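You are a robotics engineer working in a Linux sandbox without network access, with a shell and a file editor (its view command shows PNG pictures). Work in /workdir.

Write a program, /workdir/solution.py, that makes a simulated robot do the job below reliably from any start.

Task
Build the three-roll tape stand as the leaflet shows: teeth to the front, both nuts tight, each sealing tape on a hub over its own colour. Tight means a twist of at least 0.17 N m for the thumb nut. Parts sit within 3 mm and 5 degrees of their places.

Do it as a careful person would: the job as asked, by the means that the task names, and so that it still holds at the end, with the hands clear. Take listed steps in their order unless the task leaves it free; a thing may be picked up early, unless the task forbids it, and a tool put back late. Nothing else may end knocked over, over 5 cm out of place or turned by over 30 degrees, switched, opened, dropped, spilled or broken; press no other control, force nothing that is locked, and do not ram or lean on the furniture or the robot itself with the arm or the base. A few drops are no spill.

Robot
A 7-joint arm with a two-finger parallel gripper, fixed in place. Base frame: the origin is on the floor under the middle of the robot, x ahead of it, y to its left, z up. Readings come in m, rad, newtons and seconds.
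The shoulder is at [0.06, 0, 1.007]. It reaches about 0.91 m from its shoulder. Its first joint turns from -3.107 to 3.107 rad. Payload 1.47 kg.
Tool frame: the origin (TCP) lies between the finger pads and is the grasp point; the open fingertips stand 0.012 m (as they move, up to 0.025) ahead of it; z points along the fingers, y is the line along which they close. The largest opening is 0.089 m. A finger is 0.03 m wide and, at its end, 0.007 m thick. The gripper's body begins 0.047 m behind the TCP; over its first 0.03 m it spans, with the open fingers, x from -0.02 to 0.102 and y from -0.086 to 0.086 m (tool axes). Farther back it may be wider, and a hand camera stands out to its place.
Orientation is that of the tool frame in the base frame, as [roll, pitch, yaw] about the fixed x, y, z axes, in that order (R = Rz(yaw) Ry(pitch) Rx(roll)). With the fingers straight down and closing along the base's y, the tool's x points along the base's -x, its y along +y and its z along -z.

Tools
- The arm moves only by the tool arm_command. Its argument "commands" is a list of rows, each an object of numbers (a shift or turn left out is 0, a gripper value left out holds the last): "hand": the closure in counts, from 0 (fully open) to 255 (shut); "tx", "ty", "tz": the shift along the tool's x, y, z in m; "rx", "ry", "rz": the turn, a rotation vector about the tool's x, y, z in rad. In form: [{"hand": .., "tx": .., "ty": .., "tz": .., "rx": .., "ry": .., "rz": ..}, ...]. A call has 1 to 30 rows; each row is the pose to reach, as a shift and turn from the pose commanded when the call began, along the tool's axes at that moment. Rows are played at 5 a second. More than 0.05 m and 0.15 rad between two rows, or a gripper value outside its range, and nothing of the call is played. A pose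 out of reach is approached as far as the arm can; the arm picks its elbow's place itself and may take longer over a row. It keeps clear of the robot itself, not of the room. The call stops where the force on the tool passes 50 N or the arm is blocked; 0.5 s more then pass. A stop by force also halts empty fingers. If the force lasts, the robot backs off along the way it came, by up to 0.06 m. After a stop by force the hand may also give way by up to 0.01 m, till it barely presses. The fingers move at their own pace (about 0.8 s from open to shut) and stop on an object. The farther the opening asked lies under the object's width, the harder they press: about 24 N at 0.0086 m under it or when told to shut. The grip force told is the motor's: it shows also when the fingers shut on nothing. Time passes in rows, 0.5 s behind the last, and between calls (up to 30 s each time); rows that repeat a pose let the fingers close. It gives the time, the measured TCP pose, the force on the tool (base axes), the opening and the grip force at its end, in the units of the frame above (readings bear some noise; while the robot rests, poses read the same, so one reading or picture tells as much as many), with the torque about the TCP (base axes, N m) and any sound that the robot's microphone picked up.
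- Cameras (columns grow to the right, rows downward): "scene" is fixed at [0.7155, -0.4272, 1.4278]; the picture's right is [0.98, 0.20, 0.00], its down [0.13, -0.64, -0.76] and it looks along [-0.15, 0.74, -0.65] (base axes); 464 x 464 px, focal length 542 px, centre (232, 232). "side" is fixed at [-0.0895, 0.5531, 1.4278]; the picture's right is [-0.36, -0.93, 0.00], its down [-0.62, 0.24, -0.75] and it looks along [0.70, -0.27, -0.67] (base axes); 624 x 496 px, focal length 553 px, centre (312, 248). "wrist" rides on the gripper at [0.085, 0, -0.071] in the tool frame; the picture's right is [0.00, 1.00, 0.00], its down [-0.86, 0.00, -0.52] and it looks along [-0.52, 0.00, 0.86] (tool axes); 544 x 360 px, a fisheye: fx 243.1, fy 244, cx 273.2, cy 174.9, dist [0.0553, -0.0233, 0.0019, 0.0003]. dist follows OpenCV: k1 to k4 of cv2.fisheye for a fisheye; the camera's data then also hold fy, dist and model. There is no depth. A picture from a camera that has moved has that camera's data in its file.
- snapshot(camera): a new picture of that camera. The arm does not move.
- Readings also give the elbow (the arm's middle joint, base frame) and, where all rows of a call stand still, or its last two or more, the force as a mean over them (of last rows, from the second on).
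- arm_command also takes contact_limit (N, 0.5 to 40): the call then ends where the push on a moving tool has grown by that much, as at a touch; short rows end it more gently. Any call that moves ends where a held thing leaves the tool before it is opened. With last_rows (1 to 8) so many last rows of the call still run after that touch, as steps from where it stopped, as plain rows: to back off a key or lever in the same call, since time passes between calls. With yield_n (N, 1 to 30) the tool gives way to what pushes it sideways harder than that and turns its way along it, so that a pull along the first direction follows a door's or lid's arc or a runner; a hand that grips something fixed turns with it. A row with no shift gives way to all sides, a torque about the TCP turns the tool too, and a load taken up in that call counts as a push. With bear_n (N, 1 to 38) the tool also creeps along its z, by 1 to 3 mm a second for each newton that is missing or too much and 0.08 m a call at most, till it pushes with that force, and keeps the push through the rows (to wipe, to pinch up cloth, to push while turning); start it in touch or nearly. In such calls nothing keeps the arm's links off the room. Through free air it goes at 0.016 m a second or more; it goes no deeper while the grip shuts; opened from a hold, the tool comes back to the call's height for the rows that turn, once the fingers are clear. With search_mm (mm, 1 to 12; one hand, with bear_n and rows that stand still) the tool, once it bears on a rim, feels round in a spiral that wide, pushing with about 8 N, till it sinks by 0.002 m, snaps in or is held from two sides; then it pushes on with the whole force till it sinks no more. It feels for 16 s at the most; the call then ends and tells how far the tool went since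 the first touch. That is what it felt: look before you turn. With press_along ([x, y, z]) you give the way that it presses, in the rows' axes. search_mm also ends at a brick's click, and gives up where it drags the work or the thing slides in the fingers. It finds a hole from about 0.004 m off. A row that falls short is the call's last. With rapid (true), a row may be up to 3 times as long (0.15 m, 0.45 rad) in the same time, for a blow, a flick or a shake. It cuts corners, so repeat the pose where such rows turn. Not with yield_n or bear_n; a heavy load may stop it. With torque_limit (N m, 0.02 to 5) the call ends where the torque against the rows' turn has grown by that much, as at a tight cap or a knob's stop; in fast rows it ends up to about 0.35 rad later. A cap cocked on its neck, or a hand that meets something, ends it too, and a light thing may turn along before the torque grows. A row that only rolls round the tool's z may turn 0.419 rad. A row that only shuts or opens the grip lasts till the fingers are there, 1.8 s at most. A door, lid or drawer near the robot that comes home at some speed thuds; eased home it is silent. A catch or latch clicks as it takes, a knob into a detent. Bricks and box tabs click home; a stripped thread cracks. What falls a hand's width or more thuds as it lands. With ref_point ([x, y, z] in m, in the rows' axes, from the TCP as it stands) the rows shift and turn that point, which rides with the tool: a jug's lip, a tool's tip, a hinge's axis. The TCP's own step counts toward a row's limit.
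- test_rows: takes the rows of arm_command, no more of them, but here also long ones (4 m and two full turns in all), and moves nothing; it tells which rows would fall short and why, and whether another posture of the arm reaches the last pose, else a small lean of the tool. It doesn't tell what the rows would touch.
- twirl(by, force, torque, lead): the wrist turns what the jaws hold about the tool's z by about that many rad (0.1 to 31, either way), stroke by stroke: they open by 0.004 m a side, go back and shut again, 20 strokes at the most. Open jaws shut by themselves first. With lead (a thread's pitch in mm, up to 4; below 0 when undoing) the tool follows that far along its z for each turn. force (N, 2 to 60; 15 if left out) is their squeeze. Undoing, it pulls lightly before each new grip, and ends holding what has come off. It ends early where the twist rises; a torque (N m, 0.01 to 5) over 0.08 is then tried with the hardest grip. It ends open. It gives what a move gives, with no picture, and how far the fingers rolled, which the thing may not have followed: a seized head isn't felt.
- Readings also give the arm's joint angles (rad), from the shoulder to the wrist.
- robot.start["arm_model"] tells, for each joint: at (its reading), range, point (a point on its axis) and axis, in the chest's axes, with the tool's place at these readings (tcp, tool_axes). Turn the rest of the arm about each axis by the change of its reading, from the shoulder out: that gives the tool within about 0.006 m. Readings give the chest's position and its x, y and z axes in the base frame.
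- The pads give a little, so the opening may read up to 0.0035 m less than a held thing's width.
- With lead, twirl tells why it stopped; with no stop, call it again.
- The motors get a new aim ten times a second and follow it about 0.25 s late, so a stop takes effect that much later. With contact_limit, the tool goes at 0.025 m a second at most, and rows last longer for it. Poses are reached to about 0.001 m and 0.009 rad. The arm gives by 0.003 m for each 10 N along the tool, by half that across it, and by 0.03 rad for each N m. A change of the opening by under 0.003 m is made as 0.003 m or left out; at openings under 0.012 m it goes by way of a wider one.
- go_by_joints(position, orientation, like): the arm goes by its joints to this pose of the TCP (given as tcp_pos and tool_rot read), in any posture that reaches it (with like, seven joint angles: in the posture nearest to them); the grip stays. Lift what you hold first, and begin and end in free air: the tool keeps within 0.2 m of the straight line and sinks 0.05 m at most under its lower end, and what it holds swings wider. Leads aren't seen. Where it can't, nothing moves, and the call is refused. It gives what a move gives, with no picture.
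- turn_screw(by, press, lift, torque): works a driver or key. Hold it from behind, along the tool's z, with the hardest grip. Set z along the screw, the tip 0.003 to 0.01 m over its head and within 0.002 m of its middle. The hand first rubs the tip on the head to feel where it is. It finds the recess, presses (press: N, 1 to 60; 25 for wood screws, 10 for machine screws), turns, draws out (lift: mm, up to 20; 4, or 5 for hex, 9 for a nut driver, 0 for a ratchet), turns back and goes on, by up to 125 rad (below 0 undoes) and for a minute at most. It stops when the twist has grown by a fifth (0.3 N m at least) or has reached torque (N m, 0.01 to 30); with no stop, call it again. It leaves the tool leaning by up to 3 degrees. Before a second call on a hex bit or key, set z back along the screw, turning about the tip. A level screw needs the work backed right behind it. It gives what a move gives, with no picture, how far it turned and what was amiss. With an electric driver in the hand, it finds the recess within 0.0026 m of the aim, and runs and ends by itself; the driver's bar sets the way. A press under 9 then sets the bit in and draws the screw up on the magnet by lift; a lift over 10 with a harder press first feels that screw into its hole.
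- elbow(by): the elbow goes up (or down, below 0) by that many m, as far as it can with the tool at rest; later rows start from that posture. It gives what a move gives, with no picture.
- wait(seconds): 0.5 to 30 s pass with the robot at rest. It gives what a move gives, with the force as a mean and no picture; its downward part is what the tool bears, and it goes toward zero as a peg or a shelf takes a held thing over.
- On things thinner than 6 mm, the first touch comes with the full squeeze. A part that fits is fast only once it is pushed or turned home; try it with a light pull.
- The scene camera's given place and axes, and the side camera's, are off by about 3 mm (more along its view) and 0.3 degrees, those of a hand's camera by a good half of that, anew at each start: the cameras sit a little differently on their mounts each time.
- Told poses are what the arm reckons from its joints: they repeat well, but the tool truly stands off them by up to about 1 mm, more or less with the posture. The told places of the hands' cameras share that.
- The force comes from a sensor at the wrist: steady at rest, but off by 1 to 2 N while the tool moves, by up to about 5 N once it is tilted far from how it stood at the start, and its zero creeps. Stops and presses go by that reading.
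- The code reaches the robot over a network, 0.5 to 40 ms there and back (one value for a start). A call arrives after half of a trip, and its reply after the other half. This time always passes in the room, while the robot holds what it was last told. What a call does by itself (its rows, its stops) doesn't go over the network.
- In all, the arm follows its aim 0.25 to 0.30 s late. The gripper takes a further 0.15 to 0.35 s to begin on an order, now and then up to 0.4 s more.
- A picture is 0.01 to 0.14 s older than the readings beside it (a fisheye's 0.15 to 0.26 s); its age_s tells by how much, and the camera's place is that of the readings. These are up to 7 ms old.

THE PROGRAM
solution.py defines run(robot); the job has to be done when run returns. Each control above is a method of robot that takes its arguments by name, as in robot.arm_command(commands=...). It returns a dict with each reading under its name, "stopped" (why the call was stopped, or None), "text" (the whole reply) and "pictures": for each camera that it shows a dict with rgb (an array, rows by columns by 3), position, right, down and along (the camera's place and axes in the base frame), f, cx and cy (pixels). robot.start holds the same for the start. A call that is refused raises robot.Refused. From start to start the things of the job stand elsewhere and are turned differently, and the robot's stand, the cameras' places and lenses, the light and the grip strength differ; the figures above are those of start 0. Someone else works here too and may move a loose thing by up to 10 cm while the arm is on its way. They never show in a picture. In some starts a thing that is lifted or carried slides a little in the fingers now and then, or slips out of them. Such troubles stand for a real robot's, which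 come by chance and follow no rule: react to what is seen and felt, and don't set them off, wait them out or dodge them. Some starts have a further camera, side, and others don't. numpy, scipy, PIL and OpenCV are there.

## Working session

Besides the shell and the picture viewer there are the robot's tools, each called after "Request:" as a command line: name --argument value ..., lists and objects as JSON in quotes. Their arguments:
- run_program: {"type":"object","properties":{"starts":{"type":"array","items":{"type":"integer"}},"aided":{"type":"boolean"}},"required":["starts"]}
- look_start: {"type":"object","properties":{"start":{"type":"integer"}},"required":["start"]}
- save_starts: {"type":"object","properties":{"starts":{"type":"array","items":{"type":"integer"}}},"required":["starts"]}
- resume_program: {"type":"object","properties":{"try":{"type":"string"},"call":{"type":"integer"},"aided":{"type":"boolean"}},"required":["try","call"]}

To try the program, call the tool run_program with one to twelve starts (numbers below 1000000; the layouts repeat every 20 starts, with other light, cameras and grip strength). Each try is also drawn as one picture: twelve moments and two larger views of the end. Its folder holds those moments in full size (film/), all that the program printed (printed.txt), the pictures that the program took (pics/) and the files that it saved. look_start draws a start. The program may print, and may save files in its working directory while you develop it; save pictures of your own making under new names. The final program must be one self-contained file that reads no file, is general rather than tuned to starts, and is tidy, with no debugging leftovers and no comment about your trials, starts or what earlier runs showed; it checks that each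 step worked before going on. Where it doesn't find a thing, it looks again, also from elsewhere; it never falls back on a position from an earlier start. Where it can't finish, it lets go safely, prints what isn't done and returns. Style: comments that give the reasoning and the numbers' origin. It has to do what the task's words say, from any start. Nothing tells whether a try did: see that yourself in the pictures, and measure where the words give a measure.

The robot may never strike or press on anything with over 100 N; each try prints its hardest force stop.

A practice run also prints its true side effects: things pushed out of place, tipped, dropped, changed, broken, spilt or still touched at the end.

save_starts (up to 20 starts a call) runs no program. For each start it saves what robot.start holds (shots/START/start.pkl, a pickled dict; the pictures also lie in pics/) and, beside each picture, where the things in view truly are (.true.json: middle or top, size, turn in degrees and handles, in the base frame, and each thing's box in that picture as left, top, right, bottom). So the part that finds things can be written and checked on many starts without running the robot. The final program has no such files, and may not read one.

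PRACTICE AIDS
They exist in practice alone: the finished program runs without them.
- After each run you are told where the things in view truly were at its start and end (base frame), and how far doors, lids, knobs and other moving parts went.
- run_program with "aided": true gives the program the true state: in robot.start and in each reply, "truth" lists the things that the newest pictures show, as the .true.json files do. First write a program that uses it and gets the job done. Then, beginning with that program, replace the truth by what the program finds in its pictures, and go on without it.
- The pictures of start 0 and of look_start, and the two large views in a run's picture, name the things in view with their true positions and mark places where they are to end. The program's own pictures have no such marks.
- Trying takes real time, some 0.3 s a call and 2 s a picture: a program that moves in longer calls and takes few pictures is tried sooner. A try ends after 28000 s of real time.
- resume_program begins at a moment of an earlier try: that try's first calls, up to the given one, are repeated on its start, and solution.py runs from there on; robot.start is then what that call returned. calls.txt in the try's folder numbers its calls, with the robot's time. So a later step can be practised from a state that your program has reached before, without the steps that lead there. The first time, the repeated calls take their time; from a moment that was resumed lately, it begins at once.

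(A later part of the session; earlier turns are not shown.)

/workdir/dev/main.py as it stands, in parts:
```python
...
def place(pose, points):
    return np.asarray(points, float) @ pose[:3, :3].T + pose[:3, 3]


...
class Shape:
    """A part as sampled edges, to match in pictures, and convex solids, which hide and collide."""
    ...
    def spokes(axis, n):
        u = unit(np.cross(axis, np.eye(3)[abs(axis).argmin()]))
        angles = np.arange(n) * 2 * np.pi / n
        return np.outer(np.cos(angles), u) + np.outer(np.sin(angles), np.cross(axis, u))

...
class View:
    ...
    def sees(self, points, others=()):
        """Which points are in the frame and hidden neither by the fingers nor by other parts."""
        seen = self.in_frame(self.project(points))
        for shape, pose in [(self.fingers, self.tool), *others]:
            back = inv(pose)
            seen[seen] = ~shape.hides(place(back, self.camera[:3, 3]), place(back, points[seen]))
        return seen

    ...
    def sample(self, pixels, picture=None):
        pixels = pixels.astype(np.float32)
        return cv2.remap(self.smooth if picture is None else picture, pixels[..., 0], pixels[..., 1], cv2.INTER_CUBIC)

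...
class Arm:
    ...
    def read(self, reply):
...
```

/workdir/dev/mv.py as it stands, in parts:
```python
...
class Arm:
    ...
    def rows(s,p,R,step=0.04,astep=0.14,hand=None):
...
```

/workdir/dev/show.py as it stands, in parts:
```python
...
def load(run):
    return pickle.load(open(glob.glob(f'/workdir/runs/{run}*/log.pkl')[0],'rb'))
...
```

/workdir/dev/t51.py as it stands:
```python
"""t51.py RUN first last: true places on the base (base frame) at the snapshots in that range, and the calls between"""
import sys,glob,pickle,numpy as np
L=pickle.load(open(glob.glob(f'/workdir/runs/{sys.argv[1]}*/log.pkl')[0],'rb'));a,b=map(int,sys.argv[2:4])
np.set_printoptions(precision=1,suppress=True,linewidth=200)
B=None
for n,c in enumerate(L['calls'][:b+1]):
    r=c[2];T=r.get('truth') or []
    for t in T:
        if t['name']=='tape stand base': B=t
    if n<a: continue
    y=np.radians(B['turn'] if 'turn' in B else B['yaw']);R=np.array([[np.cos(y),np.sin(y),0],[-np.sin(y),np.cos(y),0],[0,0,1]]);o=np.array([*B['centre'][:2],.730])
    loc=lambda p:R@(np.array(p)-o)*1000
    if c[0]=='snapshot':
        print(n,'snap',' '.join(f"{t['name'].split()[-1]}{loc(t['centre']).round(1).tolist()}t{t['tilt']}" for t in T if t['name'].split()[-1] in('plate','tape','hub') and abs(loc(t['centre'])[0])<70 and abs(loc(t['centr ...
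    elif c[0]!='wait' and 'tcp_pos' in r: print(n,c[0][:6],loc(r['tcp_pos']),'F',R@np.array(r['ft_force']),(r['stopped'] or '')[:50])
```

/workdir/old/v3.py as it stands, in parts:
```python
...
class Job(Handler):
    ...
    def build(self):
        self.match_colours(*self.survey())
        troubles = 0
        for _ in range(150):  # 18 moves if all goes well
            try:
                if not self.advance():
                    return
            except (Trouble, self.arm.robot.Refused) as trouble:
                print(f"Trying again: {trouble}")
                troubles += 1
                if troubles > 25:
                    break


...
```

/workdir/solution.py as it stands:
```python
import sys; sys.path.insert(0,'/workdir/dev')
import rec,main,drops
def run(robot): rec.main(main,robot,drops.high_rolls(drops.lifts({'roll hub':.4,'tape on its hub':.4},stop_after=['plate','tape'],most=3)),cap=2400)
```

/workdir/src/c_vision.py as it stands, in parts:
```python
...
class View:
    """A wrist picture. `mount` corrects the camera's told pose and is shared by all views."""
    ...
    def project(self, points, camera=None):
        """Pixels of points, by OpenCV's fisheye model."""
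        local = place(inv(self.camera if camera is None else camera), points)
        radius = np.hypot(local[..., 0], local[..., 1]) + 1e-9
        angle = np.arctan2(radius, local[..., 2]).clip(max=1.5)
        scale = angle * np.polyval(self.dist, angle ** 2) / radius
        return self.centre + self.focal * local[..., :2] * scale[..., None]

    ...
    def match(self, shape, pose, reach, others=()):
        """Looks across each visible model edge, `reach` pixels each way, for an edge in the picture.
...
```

Request:
run_program --starts '[224,228,221,223,229,235,239,237]' --aided true

```text
start 224: the program ran to its end; ended at 1095 s after 772 calls; force stops 0; side effects: none; picture: runs/045_start224/film.png
truly, at the start (base frame, m): tape stand base middle [0.554, 0.472, 0.769], turned -123.0 degrees; cheek plate middle [0.335, 0.681, 0.764], turned -37.0 degrees; cheek plate middle [0.363, 0.659, 0.764], turned -37.0 degrees; cheek plate middle [0.392, 0.638, 0.764], turned 143.0 degrees; cheek plate middle [0.421, 0.616, 0.764], turned -37.0 degrees; sealing tape middle [0.722, 0.182, 0.767], turned -42.0 degrees; roll hub middle [0.606, 0.165, 0.756], turned -42.0 degrees; sealing tape middle [0.782, 0.249, 0.767], turned -42.0 degrees; roll hub middle [0.667, 0.232, 0.756], turned -42.0 degrees; sealing tape middle [0.661, 0.115, 0.767], turned -42.0 degrees; roll hub middle [0.727, 0.299, 0.756], turned -42.0 degrees; guide rod middle [0.294, 0.532, 0.75], turned -50.0 degrees; tear bar middle [0.256, 0.501, 0.754], turned -50.0 degrees; thumb nut middle [0.404, 0.376, 0.737], turned 77.0 degrees; thumb nut middle [0.616, 0.35, 0.737], turned -32.0 degrees; bar holder middle [0.273, 0.515, 0.74], turned -50.0 degrees
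truly, at the end (base frame, m): tape stand base middle [0.518, 0.396, 0.769], turned -108.0 degrees; cheek plate middle [0.538, 0.456, 0.772], turned -108.0 degrees; cheek plate middle [0.524, 0.417, 0.772], turned -108.0 degrees; cheek plate middle [0.511, 0.376, 0.772], turned -108.0 degrees; cheek plate middle [0.499, 0.337, 0.772], turned -108.0 degrees; sealing tape middle [0.553, 0.428, 0.789], turned -19.0 degrees; roll hub middle [0.528, 0.349, 0.79], turned -18.0 degrees; sealing tape middle [0.54, 0.389, 0.789], turned 163.0 degrees; roll hub middle [0.553, 0.429, 0.79], turned -19.0 degrees; sealing tape middle [0.528, 0.349, 0.789], turned 163.0 degrees; roll hub middle [0.54, 0.389, 0.79], turned 162.0 degrees; guide rod middle [0.294, 0.532, 0.75], turned -50.0 degrees; tear bar middle [0.256, 0.501, 0.754], turned -50.0 degrees; thumb nut middle [0.404, 0.376, 0.737], turned 77.0 degrees; thumb nut middle [0.616, 0.35, 0.737], turned -32.0 degrees; roll holder middle [0.701, 0.201, 0.742], turned -42.0 degrees
The tape stand is built.

start 228: the program ran to its end; ended at 1517 s after 849 calls; force stops 0; side effects: none; picture: runs/045_start228/film.png
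truly, at the start (base frame, m): tape stand base middle [0.693, 0.268, 0.769], turned 157.0 degrees; cheek plate middle [0.439, 0.504, 0.764], turned -49.0 degrees; cheek plate middle [0.463, 0.477, 0.764], turned -49.0 degrees; cheek plate middle [0.487, 0.45, 0.764], turned 131.0 degrees; cheek plate middle [0.51, 0.422, 0.764], turned -49.0 degrees; sealing tape middle [0.829, 0.03, 0.767], turned -52.0 degrees; roll hub middle [0.713, 0.033, 0.756], turned -52.0 degrees; sealing tape middle [0.9, 0.085, 0.767], turned -52.0 degrees; roll hub middle [0.784, 0.088, 0.756], turned -52.0 degrees; sealing tape middle [0.758, -0.025, 0.767], turned -52.0 degrees; roll hub middle [0.855, 0.143, 0.756], turned -52.0 degrees; guide rod middle [0.395, 0.353, 0.75], turned -50.0 degrees; tear bar middle [0.357, 0.321, 0.754], turned -50.0 degrees; thumb nut middle [0.5, 0.219, 0.737], turned -22.0 degrees; thumb nut middle [0.534, 0.179, 0.737], turned 141.0 degrees; bar holder middle [0.374, 0.335, 0.74], turned -50.0 degrees
truly, at the end (base frame, m): tape stand base middle [0.625, 0.245, 0.769], turned 122.0 degrees; cheek plate middle [0.659, 0.192, 0.772], turned 122.0 degrees; cheek plate middle [0.636, 0.227, 0.772], turned 122.0 degrees; cheek plate middle [0.592, 0.298, 0.772], turned 122.0 degrees; cheek plate middle [0.614, 0.262, 0.772], turned 122.0 degrees; sealing tape middle [0.627, 0.197, 0.789], turned 33.0 degrees; roll hub middle [0.583, 0.268, 0.79], turned 32.0 degrees; sealing tape middle [0.605, 0.23, 0.789], turned 32.0 degrees; roll hub middle [0.627, 0.197, 0.79], turned -147.0 degrees; sealing tape middle [0.583, 0.266, 0.789], turned 31.0 degrees; roll hub middle [0.605, 0.231, 0.79], turned 31.0 degrees; guide rod middle [0.395, 0.353,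 0.75], turned -50.0 degrees; tear bar middle [0.357, 0.321, 0.754], turned -50.0 degrees; thumb nut middle [0.5, 0.219, 0.737], turned -22.0 degrees; thumb nut middle [0.534, 0.179, 0.737], turned 141.0 degrees; roll holder middle [0.812, 0.052, 0.742], turned -52.0 degrees
The tape stand is built.

start 221: the program ran to its end; ended at 889 s after 630 calls; force stops 0; side effects: none; picture: runs/045_start221/film.png
truly, at the start (base frame, m): tape stand base middle [0.532, 0.342, 0.769], turned 149.0 degrees; cheek plate middle [0.345, 0.602, 0.764], turned -53.0 degrees; cheek plate middle [0.366, 0.573, 0.764], turned -53.0 degrees; cheek plate middle [0.388, 0.544, 0.764], turned 127.0 degrees; cheek plate middle [0.409, 0.515, 0.764], turned -53.0 degrees; sealing tape middle [0.686, 0.123, 0.767], turned -48.0 degrees; roll hub middle [0.57, 0.119, 0.756], turned -48.0 degrees; sealing tape middle [0.753, 0.183, 0.767], turned -48.0 degrees; roll hub middle [0.637, 0.179, 0.756], turned -48.0 degrees; sealing tape middle [0.619, 0.064, 0.767], turned -48.0 degrees; roll hub middle [0.704, 0.239, 0.756], turned -48.0 degrees; guide rod middle [0.253, 0.454, 0.75], turned -41.0 degrees; tear bar middle [0.221, 0.417, 0.754], turned -41.0 degrees; thumb nut middle [0.439, 0.243, 0.737], turned 179.0 degrees; thumb nut middle [0.374, 0.211, 0.737], turned -76.0 degrees; bar holder middle [0.235, 0.433, 0.74], turned -41.0 degrees
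truly, at the end (base frame, m): tape stand base middle [0.532, 0.342, 0.769], turned 149.0 degrees; cheek plate middle [0.586, 0.31, 0.772], turned 149.0 degrees; cheek plate middle [0.55, 0.331, 0.772], turned 149.0 degrees; cheek plate middle [0.514, 0.353, 0.772], turned 149.0 degrees; cheek plate middle [0.478, 0.374, 0.772], turned 149.0 degrees; sealing tape middle [0.555, 0.3, 0.789], turned 60.0 degrees; roll hub middle [0.484, 0.343, 0.79], turned 59.0 degrees; sealing tape middle [0.519, 0.321, 0.789], turned 60.0 degrees; roll hub middle [0.554, 0.3, 0.79], turned 60.0 degrees; sealing tape middle [0.484, 0.343, 0.789], turned 59.0 degrees; roll hub middle [0.519, 0.321, 0.79], turned 58.0 degrees; guide rod middle [0.253, 0.454, 0.75], turned -41.0 degrees; tear bar middle [0.221, 0.417, 0.754], turned -41.0 degrees; thumb nut middle [0.439, 0.243, 0.737], turned 179.0 degrees; thumb nut middle [0.374, 0.211, 0.737], turned -76.0 degrees; tape stand leaflet middle [0.72, 0.529, 0.863], turned -38.0 degrees
The tape stand is built.

start 223: the program ran to its end; ended at 3061 s after 1886 calls; force stops 0; side effects: ts yellow is still touched; picture: runs/045_start223/film.png
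truly, at the start (base frame, m): tape stand base middle [0.504, -0.159, 0.769], turned -15.0 degrees; cheek plate middle [0.531, 0.169, 0.764], turned -88.0 degrees; cheek plate middle [0.532, 0.133, 0.764], turned -88.0 degrees; cheek plate middle [0.533, 0.097, 0.764], turned 92.0 degrees; cheek plate middle [0.534, 0.061, 0.764], turned -88.0 degrees; sealing tape middle [0.43, -0.429, 0.767], turned -86.0 degrees; roll hub middle [0.336, -0.361, 0.756], turned -86.0 degrees; sealing tape middle [0.52, -0.423, 0.767], turned -86.0 degrees; roll hub middle [0.425, -0.355, 0.756], turned -86.0 degrees; sealing tape middle [0.34, -0.435, 0.767], turned -86.0 degrees; roll hub middle [0.515, -0.349, 0.756], turned -86.0 degrees; guide rod middle [0.35, 0.114, 0.75], turned -91.0 degrees; tear bar middle [0.3, 0.115, 0.754], turned -91.0 degrees; thumb nut middle [0.327, -0.151, 0.737], turned -135.0 degrees; thumb nut middle [0.297, -0.201, 0.737], turned -124.0 degrees; roll holder middle [0.428, -0.401, 0.742], turned -86.0 degrees
truly, at the end (base frame, m): tape stand base middle [0.504, -0.159, 0.769], turned -15.0 degrees; cheek plate middle [0.444, -0.143, 0.772], turned -15.0 degrees; cheek plate middle [0.484, -0.154, 0.772], turned -15.0 degrees; cheek plate middle [0.524, -0.164, 0.772], turned -15.0 degrees; cheek plate middle [0.565, -0.175, 0.772], turned -15.0 degrees; sealing tape middle [0.471, -0.125, 0.789], turned 74.0 degrees; roll hub middle [0.335, -0.361, 0.756], turned -86.0 degrees; sealing tape middle [0.569, -0.02, 0.76], turned 29.0 degrees; roll hub middle [0.471, -0.125, 0.79], turned -106.0 degrees; sealing tape middle [0.34, -0.435, 0.767], turned -86.0 degrees; roll hub middle [0.511, -0.018, 0.744], turned 45.0 degrees; guide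 rod middle [0.35, 0.114, 0.75], turned -91.0 degrees; tear bar middle [0.3, 0.115, 0.754], turned -91.0 degrees; thumb nut middle [0.327, -0.151, 0.737], turned -135.0 degrees; thumb nut middle [0.297, -0.201, 0.737], turned -124.0 degrees; cheek holder middle [0.532, 0.115, 0.737], turned -89.0 degrees
truly, parts that move: teal mailer right inner wall turns from 90 (shut) to 0 (open) degrees: 0 at the start, 0 to 0 on the way, 0 at the end; teal mailer right front ear turns from 90 (shut) to 0 (open) degrees: -0 at the start, -0 to -0 on the way, -0 at the end
FAILED TimeoutError('real time cap')
TimeoutError: real time cap

start 229: the program ran to its end; ended at 716 s after 522 calls; force stops 0; side effects: none; picture: runs/045_start229/film.png
truly, at the start (base frame, m): tape stand base middle [0.541, 0.394, 0.769], turned -114.0 degrees; cheek plate middle [0.354, 0.641, 0.764], turned -38.0 degrees; cheek plate middle [0.382, 0.618, 0.764], turned -38.0 degrees; cheek plate middle [0.41, 0.596, 0.764], turned 142.0 degrees; cheek plate middle [0.439, 0.574, 0.764], turned -38.0 degrees; sealing tape middle [0.727, 0.206, 0.767], turned -45.0 degrees; roll hub middle [0.611, 0.195, 0.756], turned -45.0 degrees; sealing tape middle [0.791, 0.27, 0.767], turned -45.0 degrees; roll hub middle [0.675, 0.259, 0.756], turned -45.0 degrees; sealing tape middle [0.663, 0.143, 0.767], turned -45.0 degrees; roll hub middle [0.738, 0.322, 0.756], turned -45.0 degrees; guide rod middle [0.236, 0.498, 0.75], turned -39.0 degrees; tear bar middle [0.205, 0.459, 0.754], turned -39.0 degrees; thumb nut middle [0.394, 0.279, 0.737], turned 119.0 degrees; thumb nut middle [0.46, 0.249, 0.737], turned -39.0 degrees; bar holder middle [0.219, 0.476, 0.74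], turned -39.0 degrees
truly, at the end (base frame, m): tape stand base middle [0.541, 0.394, 0.769], turned -114.0 degrees; cheek plate middle [0.567, 0.451, 0.772], turned -115.0 degrees; cheek plate middle [0.551, 0.413, 0.772], turned -114.0 degrees; cheek plate middle [0.533, 0.374, 0.772], turned -114.0 degrees; cheek plate middle [0.516, 0.337, 0.772], turned -115.0 degrees; sealing tape middle [0.581, 0.422, 0.789], turned -24.0 degrees; roll hub middle [0.546, 0.346, 0.79], turned 156.0 degrees; sealing tape middle [0.565, 0.387, 0.789], turned 155.0 degrees; roll hub middle [0.58, 0.422, 0.79], turned 156.0 degrees; sealing tape middle [0.546, 0.346, 0.789], turned 155.0 degrees; roll hub middle [0.564, 0.384, 0.79], turned 155.0 degrees; guide rod middle [0.236, 0.498, 0.75], turned -39.0 degrees; tear bar middle [0.205, 0.459, 0.754], turned -39.0 degrees; thumb nut middle [0.394, 0.279, 0.737], turned 119.0 degrees; thumb nut middle [0.46, 0.249, 0.737], turned -39.0 degrees; tape stand leaflet middle [0.753, 0.552, 0.863], turned -48.0 degrees
The tape stand is built.

start 235: the program ran to its end; ended at 799 s after 567 calls; force stops 0; side effects: none; picture: runs/045_start235/film.png
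truly, at the start (base frame, m): tape stand base middle [0.531, 0.341, 0.769], turned 61.0 degrees; cheek plate middle [0.337, 0.544, 0.764], turned -26.0 degrees; cheek plate middle [0.369, 0.528, 0.764], turned -26.0 degrees; cheek plate middle [0.401, 0.512, 0.764], turned 154.0 degrees; cheek plate middle [0.433, 0.496, 0.764], turned -26.0 degrees; sealing tape middle [0.673, 0.138, 0.767], turned -57.0 degrees; roll hub middle [0.557, 0.15, 0.756], turned -57.0 degrees; sealing tape middle [0.748, 0.188, 0.767], turned -57.0 degrees; roll hub middle [0.632, 0.2, 0.756], turned -57.0 degrees; sealing tape middle [0.598, 0.088, 0.767], turned -57.0 degrees; roll hub middle [0.707, 0.249, 0.756], turned -57.0 degrees; guide rod middle [0.269, 0.433, 0.75], turned -46.0 degrees; tear bar middle [0.233, 0.399, 0.754], turned -46.0 degrees; thumb nut middle [0.359, 0.23, 0.737], turned -144.0 degrees; thumb nut middle [0.379, 0.168, 0.737], turned -101.0 degrees; bar holder middle [0.249, 0.414, 0.74], turned -46.0 degrees
truly, at the end (base frame, m): tape stand base middle [0.498, 0.313, 0.769], turned 75.0 degrees; cheek plate middle [0.482, 0.252, 0.772], turned 75.0 degrees; cheek plate middle [0.493, 0.293, 0.772], turned 75.0 degrees; cheek plate middle [0.504, 0.333, 0.772], turned 75.0 degrees; cheek plate middle [0.515, 0.373, 0.772], turned 75.0 degrees; sealing tape middle [0.465, 0.279, 0.789], turned 166.0 degrees; roll hub middle [0.486, 0.358, 0.79], turned -15.0 degrees; sealing tape middle [0.475, 0.319, 0.789], turned 164.0 degrees; roll hub middle [0.465, 0.279, 0.79], turned 166.0 degrees; sealing tape middle [0.486, 0.358, 0.789], turned -15.0 degrees; roll hub middle [0.475, 0.319, 0.79], turned 164.0 degrees; guide rod middle [0.269, 0.433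, 0.75], turned -46.0 degrees; tear bar middle [0.233, 0.399, 0.754], turned -46.0 degrees; thumb nut middle [0.359, 0.23, 0.737], turned -144.0 degrees; thumb nut middle [0.379, 0.168, 0.737], turned -101.0 degrees; roll holder middle [0.657, 0.161, 0.742], turned -57.0 degrees
The tape stand is built.

start 239: the program ran to its end; ended at 1959 s after 1308 calls; force stops 0; side effects: none; picture: runs/045_start239/film.png
truly, at the start (base frame, m): tape stand base middle [0.561, 0.335, 0.769], turned -64.0 degrees; cheek plate middle [0.335, 0.611, 0.764], turned -29.0 degrees; cheek plate middle [0.366, 0.593, 0.764], turned -29.0 degrees; cheek plate middle [0.398, 0.576, 0.764], turned 151.0 degrees; cheek plate middle [0.429, 0.558, 0.764], turned -29.0 degrees; sealing tape middle [0.747, 0.162, 0.767], turned -53.0 degrees; roll hub middle [0.631, 0.166, 0.756], turned -53.0 degrees; sealing tape middle [0.819, 0.216, 0.767], turned -53.0 degrees; roll hub middle [0.702, 0.221, 0.756], turned -53.0 degrees; sealing tape middle [0.675, 0.107, 0.767], turned -53.0 degrees; roll hub middle [0.774, 0.275, 0.756], turned -53.0 degrees; guide rod middle [0.267, 0.474, 0.75], turned -30.0 degrees; tear bar middle [0.242, 0.431, 0.754], turned -30.0 degrees; thumb nut middle [0.381, 0.291, 0.737], turned -21.0 degrees; thumb nut middle [0.508, 0.144, 0.737], turned 4.0 degrees; roll holder middle [0.73, 0.184, 0.742], turned -53.0 degrees
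truly, at the end (base frame, m): tape stand base middle [0.561, 0.335, 0.769], turned -64.0 degrees; cheek plate middle [0.533, 0.391, 0.772], turned -64.0 degrees; cheek plate middle [0.552, 0.354, 0.772], turned -64.0 degrees; cheek plate middle [0.57, 0.316, 0.772], turned -64.0 degrees; cheek plate middle [0.589, 0.278, 0.772], turned -64.0 degrees; sealing tape middle [0.564, 0.382, 0.789], turned -153.0 degrees; roll hub middle [0.602, 0.307, 0.79], turned 26.0 degrees; sealing tape middle [0.582, 0.347, 0.789], turned -153.0 degrees; roll hub middle [0.564, 0.382, 0.79], turned -153.0 degrees; sealing tape middle [0.602, 0.307, 0.789], turned 26.0 degrees; roll hub middle [0.583, 0.345, 0.79], turned -153.0 degrees; guide rod middle [0.267, 0.474, 0.75], turned -30.0 degrees; tear bar middle [0.242, 0.431, 0.754], turned -30.0 degrees; thumb nut middle [0.381, 0.291, 0.737], turned -21.0 degrees; thumb nut middle [0.508, 0.144, 0.737], turned 4.0 degrees; roll holder middle [0.73, 0.184, 0.742], turned -53.0 degrees
The tape stand is built.

start 237: the program ran to its end; ended at 744 s after 529 calls; force stops 0; side effects: none; picture: runs/045_start237/film.png
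truly, at the start (base frame, m): tape stand base middle [0.523, 0.294, 0.769], turned -39.0 degrees; cheek plate middle [0.329, 0.546, 0.764], turned -52.0 degrees; cheek plate middle [0.351, 0.517, 0.764], turned -52.0 degrees; cheek plate middle [0.373, 0.489, 0.764], turned 128.0 degrees; cheek plate middle [0.395, 0.46, 0.764], turned -52.0 degrees; sealing tape middle [0.704, 0.098, 0.767], turned -50.0 degrees; roll hub middle [0.588, 0.096, 0.756], turned -50.0 degrees; sealing tape middle [0.773, 0.157, 0.767], turned -50.0 degrees; roll hub middle [0.656, 0.155, 0.756], turned -50.0 degrees; sealing tape middle [0.636, 0.04, 0.767], turned -50.0 degrees; roll hub middle [0.725, 0.213, 0.756], turned -50.0 degrees; guide rod middle [0.239, 0.405, 0.75], turned -42.0 degrees; tear bar middle [0.206, 0.369, 0.754], turned -42.0 degrees; thumb nut middle [0.353, 0.232, 0.737], turned -159.0 degrees; thumb nut middle [0.474, 0.151, 0.737], turned -26.0 degrees; roll holder middle [0.686, 0.12, 0.742], turned -50.0 degrees
truly, at the end (base frame, m): tape stand base middle [0.523, 0.294, 0.769], turned -39.0 degrees; cheek plate middle [0.474, 0.333, 0.772], turned -39.0 degrees; cheek plate middle [0.507, 0.307, 0.772], turned -39.0 degrees; cheek plate middle [0.539, 0.28, 0.772], turned -39.0 degrees; cheek plate middle [0.572, 0.254, 0.772], turned -39.0 degrees; sealing tape middle [0.506, 0.339, 0.789], turned -128.0 degrees; roll hub middle [0.571, 0.286, 0.79], turned 50.0 degrees; sealing tape middle [0.538, 0.312, 0.789], turned -129.0 degrees; roll hub middle [0.506, 0.339, 0.79], turned -128.0 degrees; sealing tape middle [0.57, 0.286, 0.789], turned -129.0 degrees; roll hub middle [0.538, 0.312, 0.79], turned -130.0 degrees; guide rod middle [0.239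, 0.405, 0.75], turned -42.0 degrees; tear bar middle [0.206, 0.369, 0.754], turned -42.0 degrees; thumb nut middle [0.353, 0.232, 0.737], turned -159.0 degrees; thumb nut middle [0.474, 0.151, 0.737], turned -26.0 degrees; tape stand leaflet middle [0.707, 0.471, 0.863], turned -46.0 degrees
The tape stand is built.
```

```bash
cd /workdir && cp old/v3.py solution.py; for r in 224 228 221 223 229 235 239 237; do echo "== $r"; grep -E "DROP|Trying|(stays|GONE) tape on its hub 1|offer False|STOP" runs/045_start$r/log.txt | grep -v purpose | sed -E 's/\[([0-9]+) v([0-9]+) ([0-9]+)s\]/\1/; s/\. / /g; s/\.\]/]/g; s/ +/ /g; s/tape on its hub/roll/; s/Trying again://; s/stopped in row.*left the tool.*/SLIP/; s/ [0-9.]+\/[0-9.]+ \[[^]]*\]//' | grep -v "STOP.*SLIP" | cut -c1-70 | head -16 | tr '\n' ';'; echo; done
```

```text
== 224
264 DROP roll hub h 49;298 DROP roll h 33;349 GONE roll 1 err [ 5 -2 7] tilt 90;573 stays roll 1 err [1 0 0] tilt 90;624 DROP roll h 32;676 stays roll 1 err [1 0 0] tilt 90;755 stays roll 1 err [ 1 1 -0] tilt 90;
== 228
 the arm was stopped: SLIP; the arm was stopped: SLIP; the cheek plate is nowhere to be seen;547 DROP roll h 50;599 stays roll 1 err [-0 -2 0] tilt 90;616 DROP roll hub h 40;699 DROP roll h 79;747 offer False [-23 -0.4 0.7 4.5 -4.7 -0.7];764 stays roll 1 err [-1 0 1] tilt 90;832 stays roll 1 err [-1 1 1] tilt 90;
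== 221
 STOP 142 arm_command stopped in row 3: it sank and bears again, or is; STOP 179 arm_command stopped in row 3: it sank and bears again, or is; STOP 215 arm_command stopped in row 3: it sank and bears again, or is;292 stays roll 1 err [ 1 -1 1] tilt 90;309 DROP roll hub h 57;450 DROP roll h 38;503 stays roll 1 err [ 0 -0 0] tilt 90;556 DROP roll h 62;613 stays roll 1 err [-0 -1 0] tilt 90;
== 223
261 DROP roll h 46;314 stays roll 1 err [ 0 -0 0] tilt 90;331 DROP roll hub h 84; the arm was stopped: SLIP;469 DROP roll h 36; the fingers missed the roll hub; the roll hub is not where it was; the roll hub is not where it was; the fingers missed the roll hub; the roll hub is not where it was; the roll hub is not where it was; the roll hub is not where it was; the fingers missed the roll hub; the roll hub is nowhere to be seen; the roll hub is not where it was; the roll hub is not where it was;
== 229
288 stays roll 1 err [-1 1 1] tilt 90;356 stays roll 1 err [-2 -2 1] tilt 90;373 DROP roll hub h 45;489 stays roll 1 err [-0 1 1] tilt 90;
== 235
253 DROP roll hub h 54;354 stays roll 1 err [-0 -2 1] tilt 90;422 stays roll 1 err [ 0 -1 1] tilt 90;439 DROP roll hub h 57;551 stays roll 1 err [0 1 0] tilt 90;
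== 239
 STOP 144 arm_command stopped in row 3: it sank and bears again, or is;237 DROP roll hub h 62;288 GONE roll 1 err [-1 2 7] tilt 90;429 GONE roll 1 err [10 5 7] tilt 90;642 offer False [-23 0.3 -0.1 1.8 -3.5 -1 ];659 stays roll 1 err [1 0 1] tilt 90;676 DROP roll hub h 31;771 offer False [-22.9 -0 0.3 3.4 3.8 -0.5];784 offer False [-22.6 0.7 0.2 -1.8 -2.5 -3.2];802 stays roll 1 err [ 1 -2 1] tilt 90;819 DROP roll hub h 46;875 GONE roll 1 err [2 3 7] tilt 90;1027 GONE roll 1 err [-5 1 8] tilt 90;1292 stays roll 1 err [-0 1 1] tilt 90;
== 237
 STOP 105 arm_command stopped in row 3: it sank and bears again, or is;234 DROP roll hub h 34;337 stays roll 1 err [-2 1 -0] tilt 90;389 DROP roll h 48;440 stays roll 1 err [-0 1 0] tilt 90;513 stays roll 1 err [0 1 0] tilt 90;
```

```bash
cd /workdir/dev && python t51.py 045_start224 339 349 | cut -c1-260; echo; python t51.py 045_start239 278 288 | cut -c1-260; cd ..; for r in 224 228 221 223 229 235 239 237; do awk '/choose tape on its hub \(/{c=$9} /feel left/{l=$6} /(stays|GONE) tape on its hub 1/{printf "%s/%s/%s ", c,l,$4}' runs/045_start$r/log.txt | sed "s/('cost//g"; echo; done; grep -m2 "choose tape on its hub (" runs/045_start224/log.txt
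```

```text
340 snap plate[-63.2,0.5,42.0]t0plate[-21.8,-0.8,42.0]t0plate[21.2,-0.5,42.0]t0plate[62.0,0.2,42.0]t0tape[-41.2,23.4,100.0]t92
342 arm_co [-31.8  24.1  98.8] F [-1.  -0.2  0.5] 
343 arm_co [-32.4  23.6  83.3] F [-1.1 -0.4  0.1] 
344 arm_co [-32.4  23.6  83.4] F [-1.  -0.3  1. ] 
345 arm_co [-31.7  23.5 102.8] F [-1.1 -0.6  0.3] 
346 arm_co [-32.1  23.4 133. ] F [-1.1 -0.6  0.6] 
348 snap plate[-63.2,0.5,42.0]t0plate[-21.8,-0.8,42.0]t0plate[21.2,-0.5,42.0]t0plate[62.0,0.2,42.0]t0tape[-42.9,18.7,52.0]t90

279 snap plate[-62.6,-0.6,42.0]t0plate[-20.1,-0.2,42.0]t0plate[21.0,-0.2,42.0]t0plate[63.5,0.2,42.0]t0tape[-40.0,22.9,100.0]t90
281 arm_co [-30.1  23.2  99.4] F [-0.1  0.3  0.3] 
282 arm_co [-29.9  23.5  87. ] F [-0.4  0.2  0.6] 
283 arm_co [-30.2  23.5  87.4] F [-0.1  0.5  0.7] 
284 arm_co [-29.6  23.5 107.1] F [-0.1  0.4  0.9] 
285 arm_co [-30.   23.9 137.1] F [-0.2  0.5  0.7] 
287 snap plate[-62.6,-0.6,42.0]t0plate[-21.0,0.2,42.0]t0plate[21.0,-0.2,42.0]t0plate[63.5,0.2,42.0]t0tape[-39.6,23.8,53.0]t90
/0.4/GONE /0.7/stays /0.9/stays /0.4/stays 
/0.8/stays /0.6/stays /0.6/stays 
/0.7/stays /0.7/stays /0.5/stays 
/1.0/stays /0.2/GONE 
/0.8/stays /0.1/stays /0.7/stays 
/0.6/stays /0.6/stays /0.5/stays 
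/0.6/GONE /0.3/GONE /0.8/stays /0.9/stays /0.9/GONE /0.7/GONE /0.6/stays 
/0.7/stays /0.4/stays /0.5/stays 
[283 v47 453s] choose tape on its hub ('cost 0.6 w58 lean 60/-30 room 2.6', [554.0, 430.0, 789.0], [-1.0, 0.0, 0.0])
[317 v52 495s] choose tape on its hub ('cost 0.6 w58 lean 60/-30 room 1.8', [554.0, 430.0, 789.0], [-1.0, 0.0, 0.0])
```

```bash
cd /workdir/dev && export OMP_NUM_THREADS=1 && cat > t53.py <<'E'
"""collects every 'is the hub in the tape' decision with its truth -> hubs.pkl"""
import re,glob,pickle,numpy as np
out=[]
for d in sorted(glob.glob('/workdir/runs/0[2-4]*/log.txt')):
    T=open(d).read().split('\n');rows=[];last=None
    for l in T:
        m=re.match(r'\[(\d+) v(\d+) \d+s\] tape is (tape on its hub|sealing tape) \[(.*?)\] \[(.*?)\]',l)
        if m: rows.append((int(m[1]),int(m[2]),m[3],np.array(m[4].split(),float),np.array(m[5].split(),float)))
    if not rows: continue
    try: L=pickle.load(open(d.replace('log.txt','log.pkl'),'rb'))
    except Exception as e: print(d,e);continue
    for call,v,said,p,up in rows:
        snaps=[c[2] for c in L['calls'][:call] if c[0]=='snapshot'][-3:]
        tr=[t for s in snaps for t in s.get('truth',[])]
        tapes=[t for t in tr if t['name']=='sealing tape']
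        if not tapes: continue
        t=min(tapes,key=lambda t:np.linalg.norm(np.array(t['centre'])*1000-p));c=np.array(t['centre'])*1000
        if np.linalg.norm(c-p)>6: continue
        hd=min([np.linalg.norm(np.array(h['centre'])*1000-c) for h in tr if h['name']=='roll hub'],default=999)
        st=[s for s in L['states'] if s['call']>=call][:1]
        if not st: continue
        parts=st[0]['parts'];k=min(range(len(parts)),key=lambda k:np.linalg.norm(parts[k][1][:3,3]-p)+99*('tape' not in parts[k][0]))
        out.append(dict(run=d.split('/')[3],call=call,said=said,hd=hd,tilt=t['tilt'],parts=parts,k=k,mount=st[0]['mount'],views=[L['views'][i] for i in (v-2,v-1,v)]))
pickle.dump(out,open('hubs.pkl','wb'))
import collections
print(len(out),collections.Counter((o['said'],o['hd']<12,'flat' if abs(o['tilt']-90)>70 else 'rim' if abs(o['tilt']-90)<12 else 'lean') for o in out))
print([(o['run'][:3]+o['run'][9:],o['call'],o['said'][:4],round(o['hd']),o['tilt']) for o in out if (o['said'][0]=='t')!=(o['hd']<12)])
E
python t53.py; grep -n "def tint" -A14 ../src/c_vision.py; grep -n "^def \|^class \|    def " ../src/c_vision.py | cut -c1-140
```

```text
209 Counter({('sealing tape', np.False_, 'flat'): 85, ('tape on its hub', np.True_, 'flat'): 49, ('tape on its hub', np.False_, 'rim'): 39, ('tape on its hub', np.True_, 'rim'): 17, ('tape on its hub', np.False_, 'flat'): 11, ('sealing tape', np.True_, 'flat'): 2, ('tape on its hub', np.True_, 'lean'): 2, ('sealing tape', np.False_, 'lean'): 2, ('sealing tape', np.True_, 'lean'): 2})
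[('02950', 708, 'seal', 1, 164), ('02955', 904, 'seal', 1, 165), ('02957', 992, 'seal', 1, 153), ('02959', 699, 'tape', 17, 90), ('02959', 715, 'tape', 17, 90), ('02959', 731, 'tape', 17, 90), ('02959', 747, 'tape', 17, 90), ('02959', 763, 'tape', 17, 90), ('02959', 779, 'tape', 17, 90), ('02959', 795, 'tape', 17, 90), ('02959', 811, 'tape', 17, 90), ('02959', 827, 'tape', 17, 90), ('02959', 843, 'tape', 17, 90), ('02959', 859, 'tape', 17, 90), ('02959', 875, 'tape', 17, 90), ('02959', 891, 'tape', 17, 90), ('02959', 907, 'tape', 17, 90), ('02959', 923, 'tape', 17, 90), ('02959', 939, 'tape', 17, 90), ('02959', 955, 'tape', 17, 90), ('02959', 971, 'tape', 17, 90), ('02959', 987, 'tape', 17, 90), ('02959', 1003, 'tape', 17, 90), ('02959', 1019, 'tape', 17, 90), ('02959', 1035, 'tape', 17, 90), ('02959', 1051, 'tape', 17, 90), ('03070', 2625, 'tape', 18, 0), ('03070', 2677, 'tape', 89, 90), ('03070', 2759, 'tape', 89, 90), ('03070', 2828, 'tape', 89, 90), ('044204', 802, 'seal', 1, 152), ('044216', 453, 'tape', 75, 0), ('044216', 488, 'tape', 74, 0), ('044216', 587, 'tape', 275, 90), ('045223', 453, 'tape', 195, 0), ('045223', 1777, 'tape', 194, 0), ('045223', 1827, 'tape', 42, 90), ('045223', 1871, 'tape', 61, 90), ('045224', 282, 'tape', 75, 0), ('045224', 316, 'tape', 74, 0), ('045224', 366, 'tape', 223, 90), ('045224', 407, 'tape', 361, 90), ('045239', 254, 'tape', 75, 0), ('045239', 305, 'tape', 212, 90), ('045239', 347, 'tape', 205, 90), ('045239', 395, 'tape', 75, 0), ('045239', 446, 'tape', 217, 90), ('045239', 487, 'tape', 227, 90), ('045239', 838, 'tape', 75, 0), ('045239', 892, 'tape', 44, 90), ('045239', 934, 'tape', 154, 90), ('045239', 981, 'tape', 75, 0), ('045239', 1044, 'tape', 46, 90), ('045239', 1085, 'tape', 152, 90)]
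142:    def tint(self, points):
143-        """The summed colour, less its grey, at those of the points that show. Glare adds nothing to it."""
144-        points = points[self.sees(points)]
145-        if not len(points):
146-            return np.zeros(3)
147-        colours = self.sample(self.project(points)[None])[0]
148-        return (colours - colours.mean(1, keepdims=True)).sum(0)
149-
150-
151-@functools.lru_cache(maxsize=None)
152-def leans(shape):
153-    """The ways a shape can lie or lean, so far apart that some corner's height differs by 9 mm."""
154-    kept, profiles = [], np.full((1, len(shape.corners)), np.inf)
155-    grid = itertools.product(range(0, 181 // len(shape.flips), 2), [0] if shape.round else range(0, 360, 2))
156-    for lean in [*shape.lies, *(turn(Y, tilt * DEG) @ turn(Z, spin * DEG) for tilt, spin in grid)]:
5:class View:
8:    def __init__(self, picture, tool, width, mount, heeded=None):
20:    def camera(self):
23:    def project(self, points, camera=None):
31:    def in_frame(self, pixels):
37:    def sees(self, points, others=()):
45:    def outline(self, shape, pose, others=()):
55:    def heeding(self, weights):
58:    def without(self, others):
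67:    def since(self, old):
76:    def sample(self, pixels, picture=None):
80:    def match(self, shape, pose, reach, others=()):
109:    def misses(self, pose, matches, camera=None):
115:    def edges(self):
122:    def votes(self, points, directions):
134:    def flicker(self, row):
142:    def tint(self, points):
152:def leans(shape):
170:def evidence(views, points, directions, quorum):
183:def search(views, shape, lies, centre, radius, rise, cell, spins=None):
225:def distinct(shape, poses, count):
237:def adjust(misses, weights, amounts, reach):
252:def refine(views, shape, pose, spread, others=(), reaches=(4, 2.5, 1.5, 1.5), axes=None):
263:    def moved(by):
266:    def misses(by):
278:def glitter(views, shape, pose):
289:def shortlist(views, shape, poses, spread, others, alikes, reach):
296:def best_of(views, shape, poses, spread, others):
301:def calibrate(views, base):
315:    def unpack(by):
320:    def misses(by):
```

```bash
cd /workdir/dev && export OMP_NUM_THREADS=1 && sed -n 5,54p ../src/c_vision.py | cut -c1-125; sed -n 76,79p ../src/c_vision.py; cat > t54.py <<'E'
import pickle,sys,numpy as np,cv2,main as M
O=pickle.load(open('hubs.pkl','rb'));sel=[]
for want in [('t',False,0)]*5+[('s',False,0)]*1+[('t',True,0)]*4+[('t',False,1)]*3+[('t',True,1)]*3:
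    for o in O[::-1]:
        if (o['said'][0],o['hd']<12,int(abs(o['tilt']-90)<12))==want and not any(o['run']==p['run'] and w==want for p,w in sel): sel.append((o,want));break
cols=[]
for o,w in sel:
    p=o['parts'][o['k']][1];ims=[]
    for d in o['views']:
        v=M.View(d['picture'],d['tool'],d['width'],o['mount']);u=v.project(p[:3,3]);h=48
        im=np.pad(np.asarray(d['picture']['rgb']),((h,h),(h,h),(0,0)));x,y=np.clip(u.astype(int),0,(543,359))
        ims.append(cv2.resize(im[y:y+2*h,x:x+2*h,::-1],(112,112)))
    c=np.vstack(ims);cv2.putText(c,f"{o['run'][9:]} {w[0]}{int(w[1])}",(2,12),0,.45,(255,255,255),1);cols.append(c)
cols+=[0*cols[0]]*(16-len(cols))
cv2.imwrite('/workdir/v/a.png',np.vstack([np.hstack(cols[:8]),np.hstack(cols[8:])]))
E
python t54.py
```

```text
class View:
    """A wrist picture. `mount` corrects the camera's told pose and is shared by all views."""

    def __init__(self, picture, tool, width, mount, heeded=None):
        self.picture, self.rgb = picture, picture["rgb"]
        self.smooth = cv2.GaussianBlur(self.rgb.astype(np.float32), (0, 0), 0.7)
        self.tool, self.width, self.mount = tool, width, mount
        self.fingers = fingers_shape(round(width), round(width), 1.5)
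        self.heeded = np.ones(self.rgb.shape[:2], np.float32) if heeded is None else heeded
        self.told = frame(1000 * np.array(picture["position"]), [picture[k] for k in ("right", "down", "along")])
        self.focal = np.array([picture["f"], picture["fy"]])
        self.centre = np.array([picture["cx"], picture["cy"]]) - 0.5  # OpenCV counts from a pixel's middle
        self.dist = np.r_[np.asarray(picture["dist"])[::-1], 1.0]

    @property
    def camera(self):
        return self.told @ self.mount

    def project(self, points, camera=None):
        """Pixels of points, by OpenCV's fisheye model."""
        local = place(inv(self.camera if camera is None else camera), points)
        radius = np.hypot(local[..., 0], local[..., 1]) + 1e-9
        angle = np.arctan2(radius, local[..., 2]).clip(max=1.5)
        scale = angle * np.polyval(self.dist, angle ** 2) / radius
        return self.centre + self.focal * local[..., :2] * scale[..., None]

    def in_frame(self, pixels):
        """Inside the lens's circle and above the gripper's body, which fills the last 45 rows."""
        rows = pixels[..., 1]
        return ((np.linalg.norm(pixels - self.centre, axis=-1) < 1.05 * self.focal[0])
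                & (rows > 4) & (rows < len(self.rgb) - 48))

    def sees(self, points, others=()):
        """Which points are in the frame and hidden neither by the fingers nor by other parts."""
        seen = self.in_frame(self.project(points))
        for shape, pose in [(self.fingers, self.tool), *others]:
            back = inv(pose)
            seen[seen] = ~shape.hides(place(back, self.camera[:3, 3]), place(back, points[seen]))
        return seen

    def outline(self, shape, pose, others=()):
        """Points and tangents, in the shape's own frame, of its edges that show here."""
        points, tangents = shape.outline(place(inv(pose), self.camera[:3, 3]))
        if shape.name == "pads":
            return points, tangents
        seen = self.sees(place(pose, points), others)
        columns, rows = self.project(place(pose, points[seen])).round().astype(int).T
        seen[seen] = self.heeded[rows, columns] > 0
        return points[seen], tangents[seen]

    def sample(self, pixels, picture=None):
        pixels = pixels.astype(np.float32)
        return cv2.remap(self.smooth if picture is None else picture, pixels[..., 0], pixels[..., 1], cv2.INTER_CUBIC)
```

View /workdir/v/a.png

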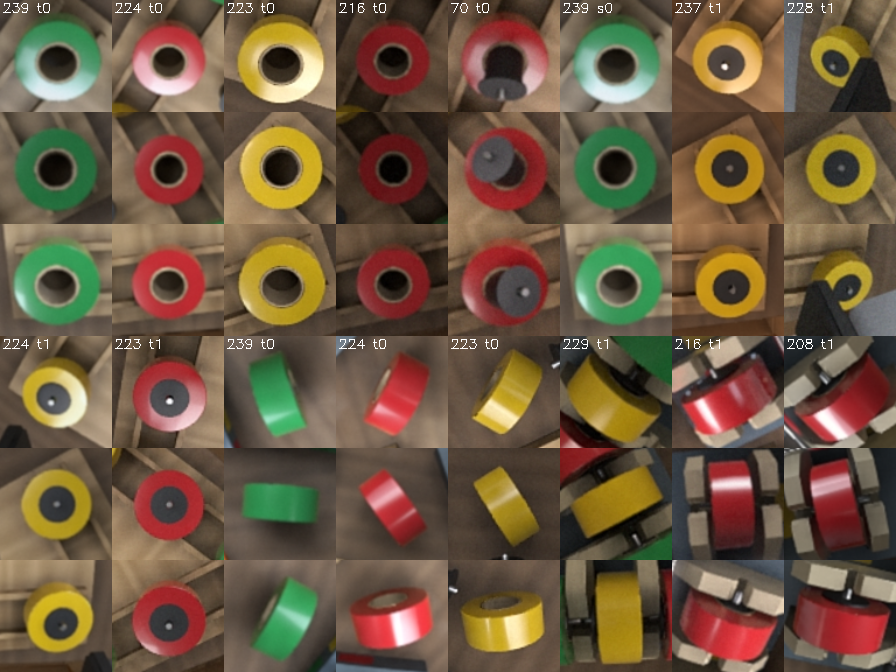

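```bash
cd /workdir/dev && export OMP_NUM_THREADS=1 && cat > t55.py <<'E'
import pickle,sys,numpy as np,cv2,main as M,collections
O=pickle.load(open('hubs.pkl','rb'));R=collections.defaultdict(list)
def ring(views,pose,r,z):
    out=[]
    for v in views:
        p=M.place(pose,r*M.Shape.spokes(M.Z,24)+z*M.Z);p=p[v.sees(p)]
        if len(p): out+=list(v.sample(v.project(p)[None])[0].max(1))
    return np.array(out)
for o in O:
    if abs(o['tilt']-90)<40: continue
    p=o['parts'][o['k']][1];p=p if p[2,2]>0 else p@M.DOWN
    V=[M.View(d['picture'],d['tool'],d['width'],o['mount']) for d in o['views']]
    f=[np.percentile(ring(V,p,r,12),25)/np.median(ring(V,p,9,12)) for r in (13,13.5,14)]
    R[('hub' if o['hd']<12 else 'near' if o['hd']<25 else 'bare', 'up' if o['tilt']<30 or o['hd']>12 else 'down', 'rails' if abs(p[2,3]-767)<3 else 'off')].append(f)
for k,v in sorted(R.items()):
    v=np.array(v);print(k,len(v),[np.sort(c)[[0,min(1,len(c)-1),len(c)//2,-min(2,len(c)),-1]].round(2).tolist() for c in v.T.astype(float)])
E
python t55.py
```

```text
('bare', 'up', 'off') 2 [[2.52, 2.6, 2.6, 2.52, 2.6], [2.87, 2.99, 2.99, 2.87, 2.99], [2.92, 3.34, 3.34, 2.92, 3.34]]
('bare', 'up', 'rails') 85 [[1.69, 2.04, 2.99, 7.74, 8.22], [1.95, 2.43, 3.61, 8.8, 9.8], [2.15, 2.75, 3.89, 9.71, 11.34]]
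('hub', 'down', 'off') 4 [[1.12, 1.15, 1.87, 1.87, 2.0], [1.32, 1.42, 2.17, 2.17, 2.54], [1.51, 1.59, 2.3, 2.3, 2.9]]
('hub', 'down', 'rails') 2 [[0.77, 0.89, 0.89, 0.77, 0.89], [0.82, 0.91, 0.91, 0.82, 0.91], [0.95, 0.96, 0.96, 0.95, 0.96]]
('hub', 'up', 'off') 6 [[0.75, 0.92, 0.97, 0.99, 1.0], [0.75, 0.97, 1.01, 1.03, 1.03], [0.77, 0.97, 1.07, 1.08, 1.09]]
('hub', 'up', 'rails') 43 [[0.67, 0.73, 0.94, 0.99, 1.03], [0.71, 0.78, 0.99, 1.08, 1.09], [0.81, 0.87, 1.06, 1.21, 1.24]]
('near', 'up', 'rails') 11 [[1.28, 1.36, 1.39, 1.48, 1.56], [1.49, 1.52, 1.61, 1.68, 1.69], [1.61, 1.65, 1.72, 1.79, 1.79]]
```

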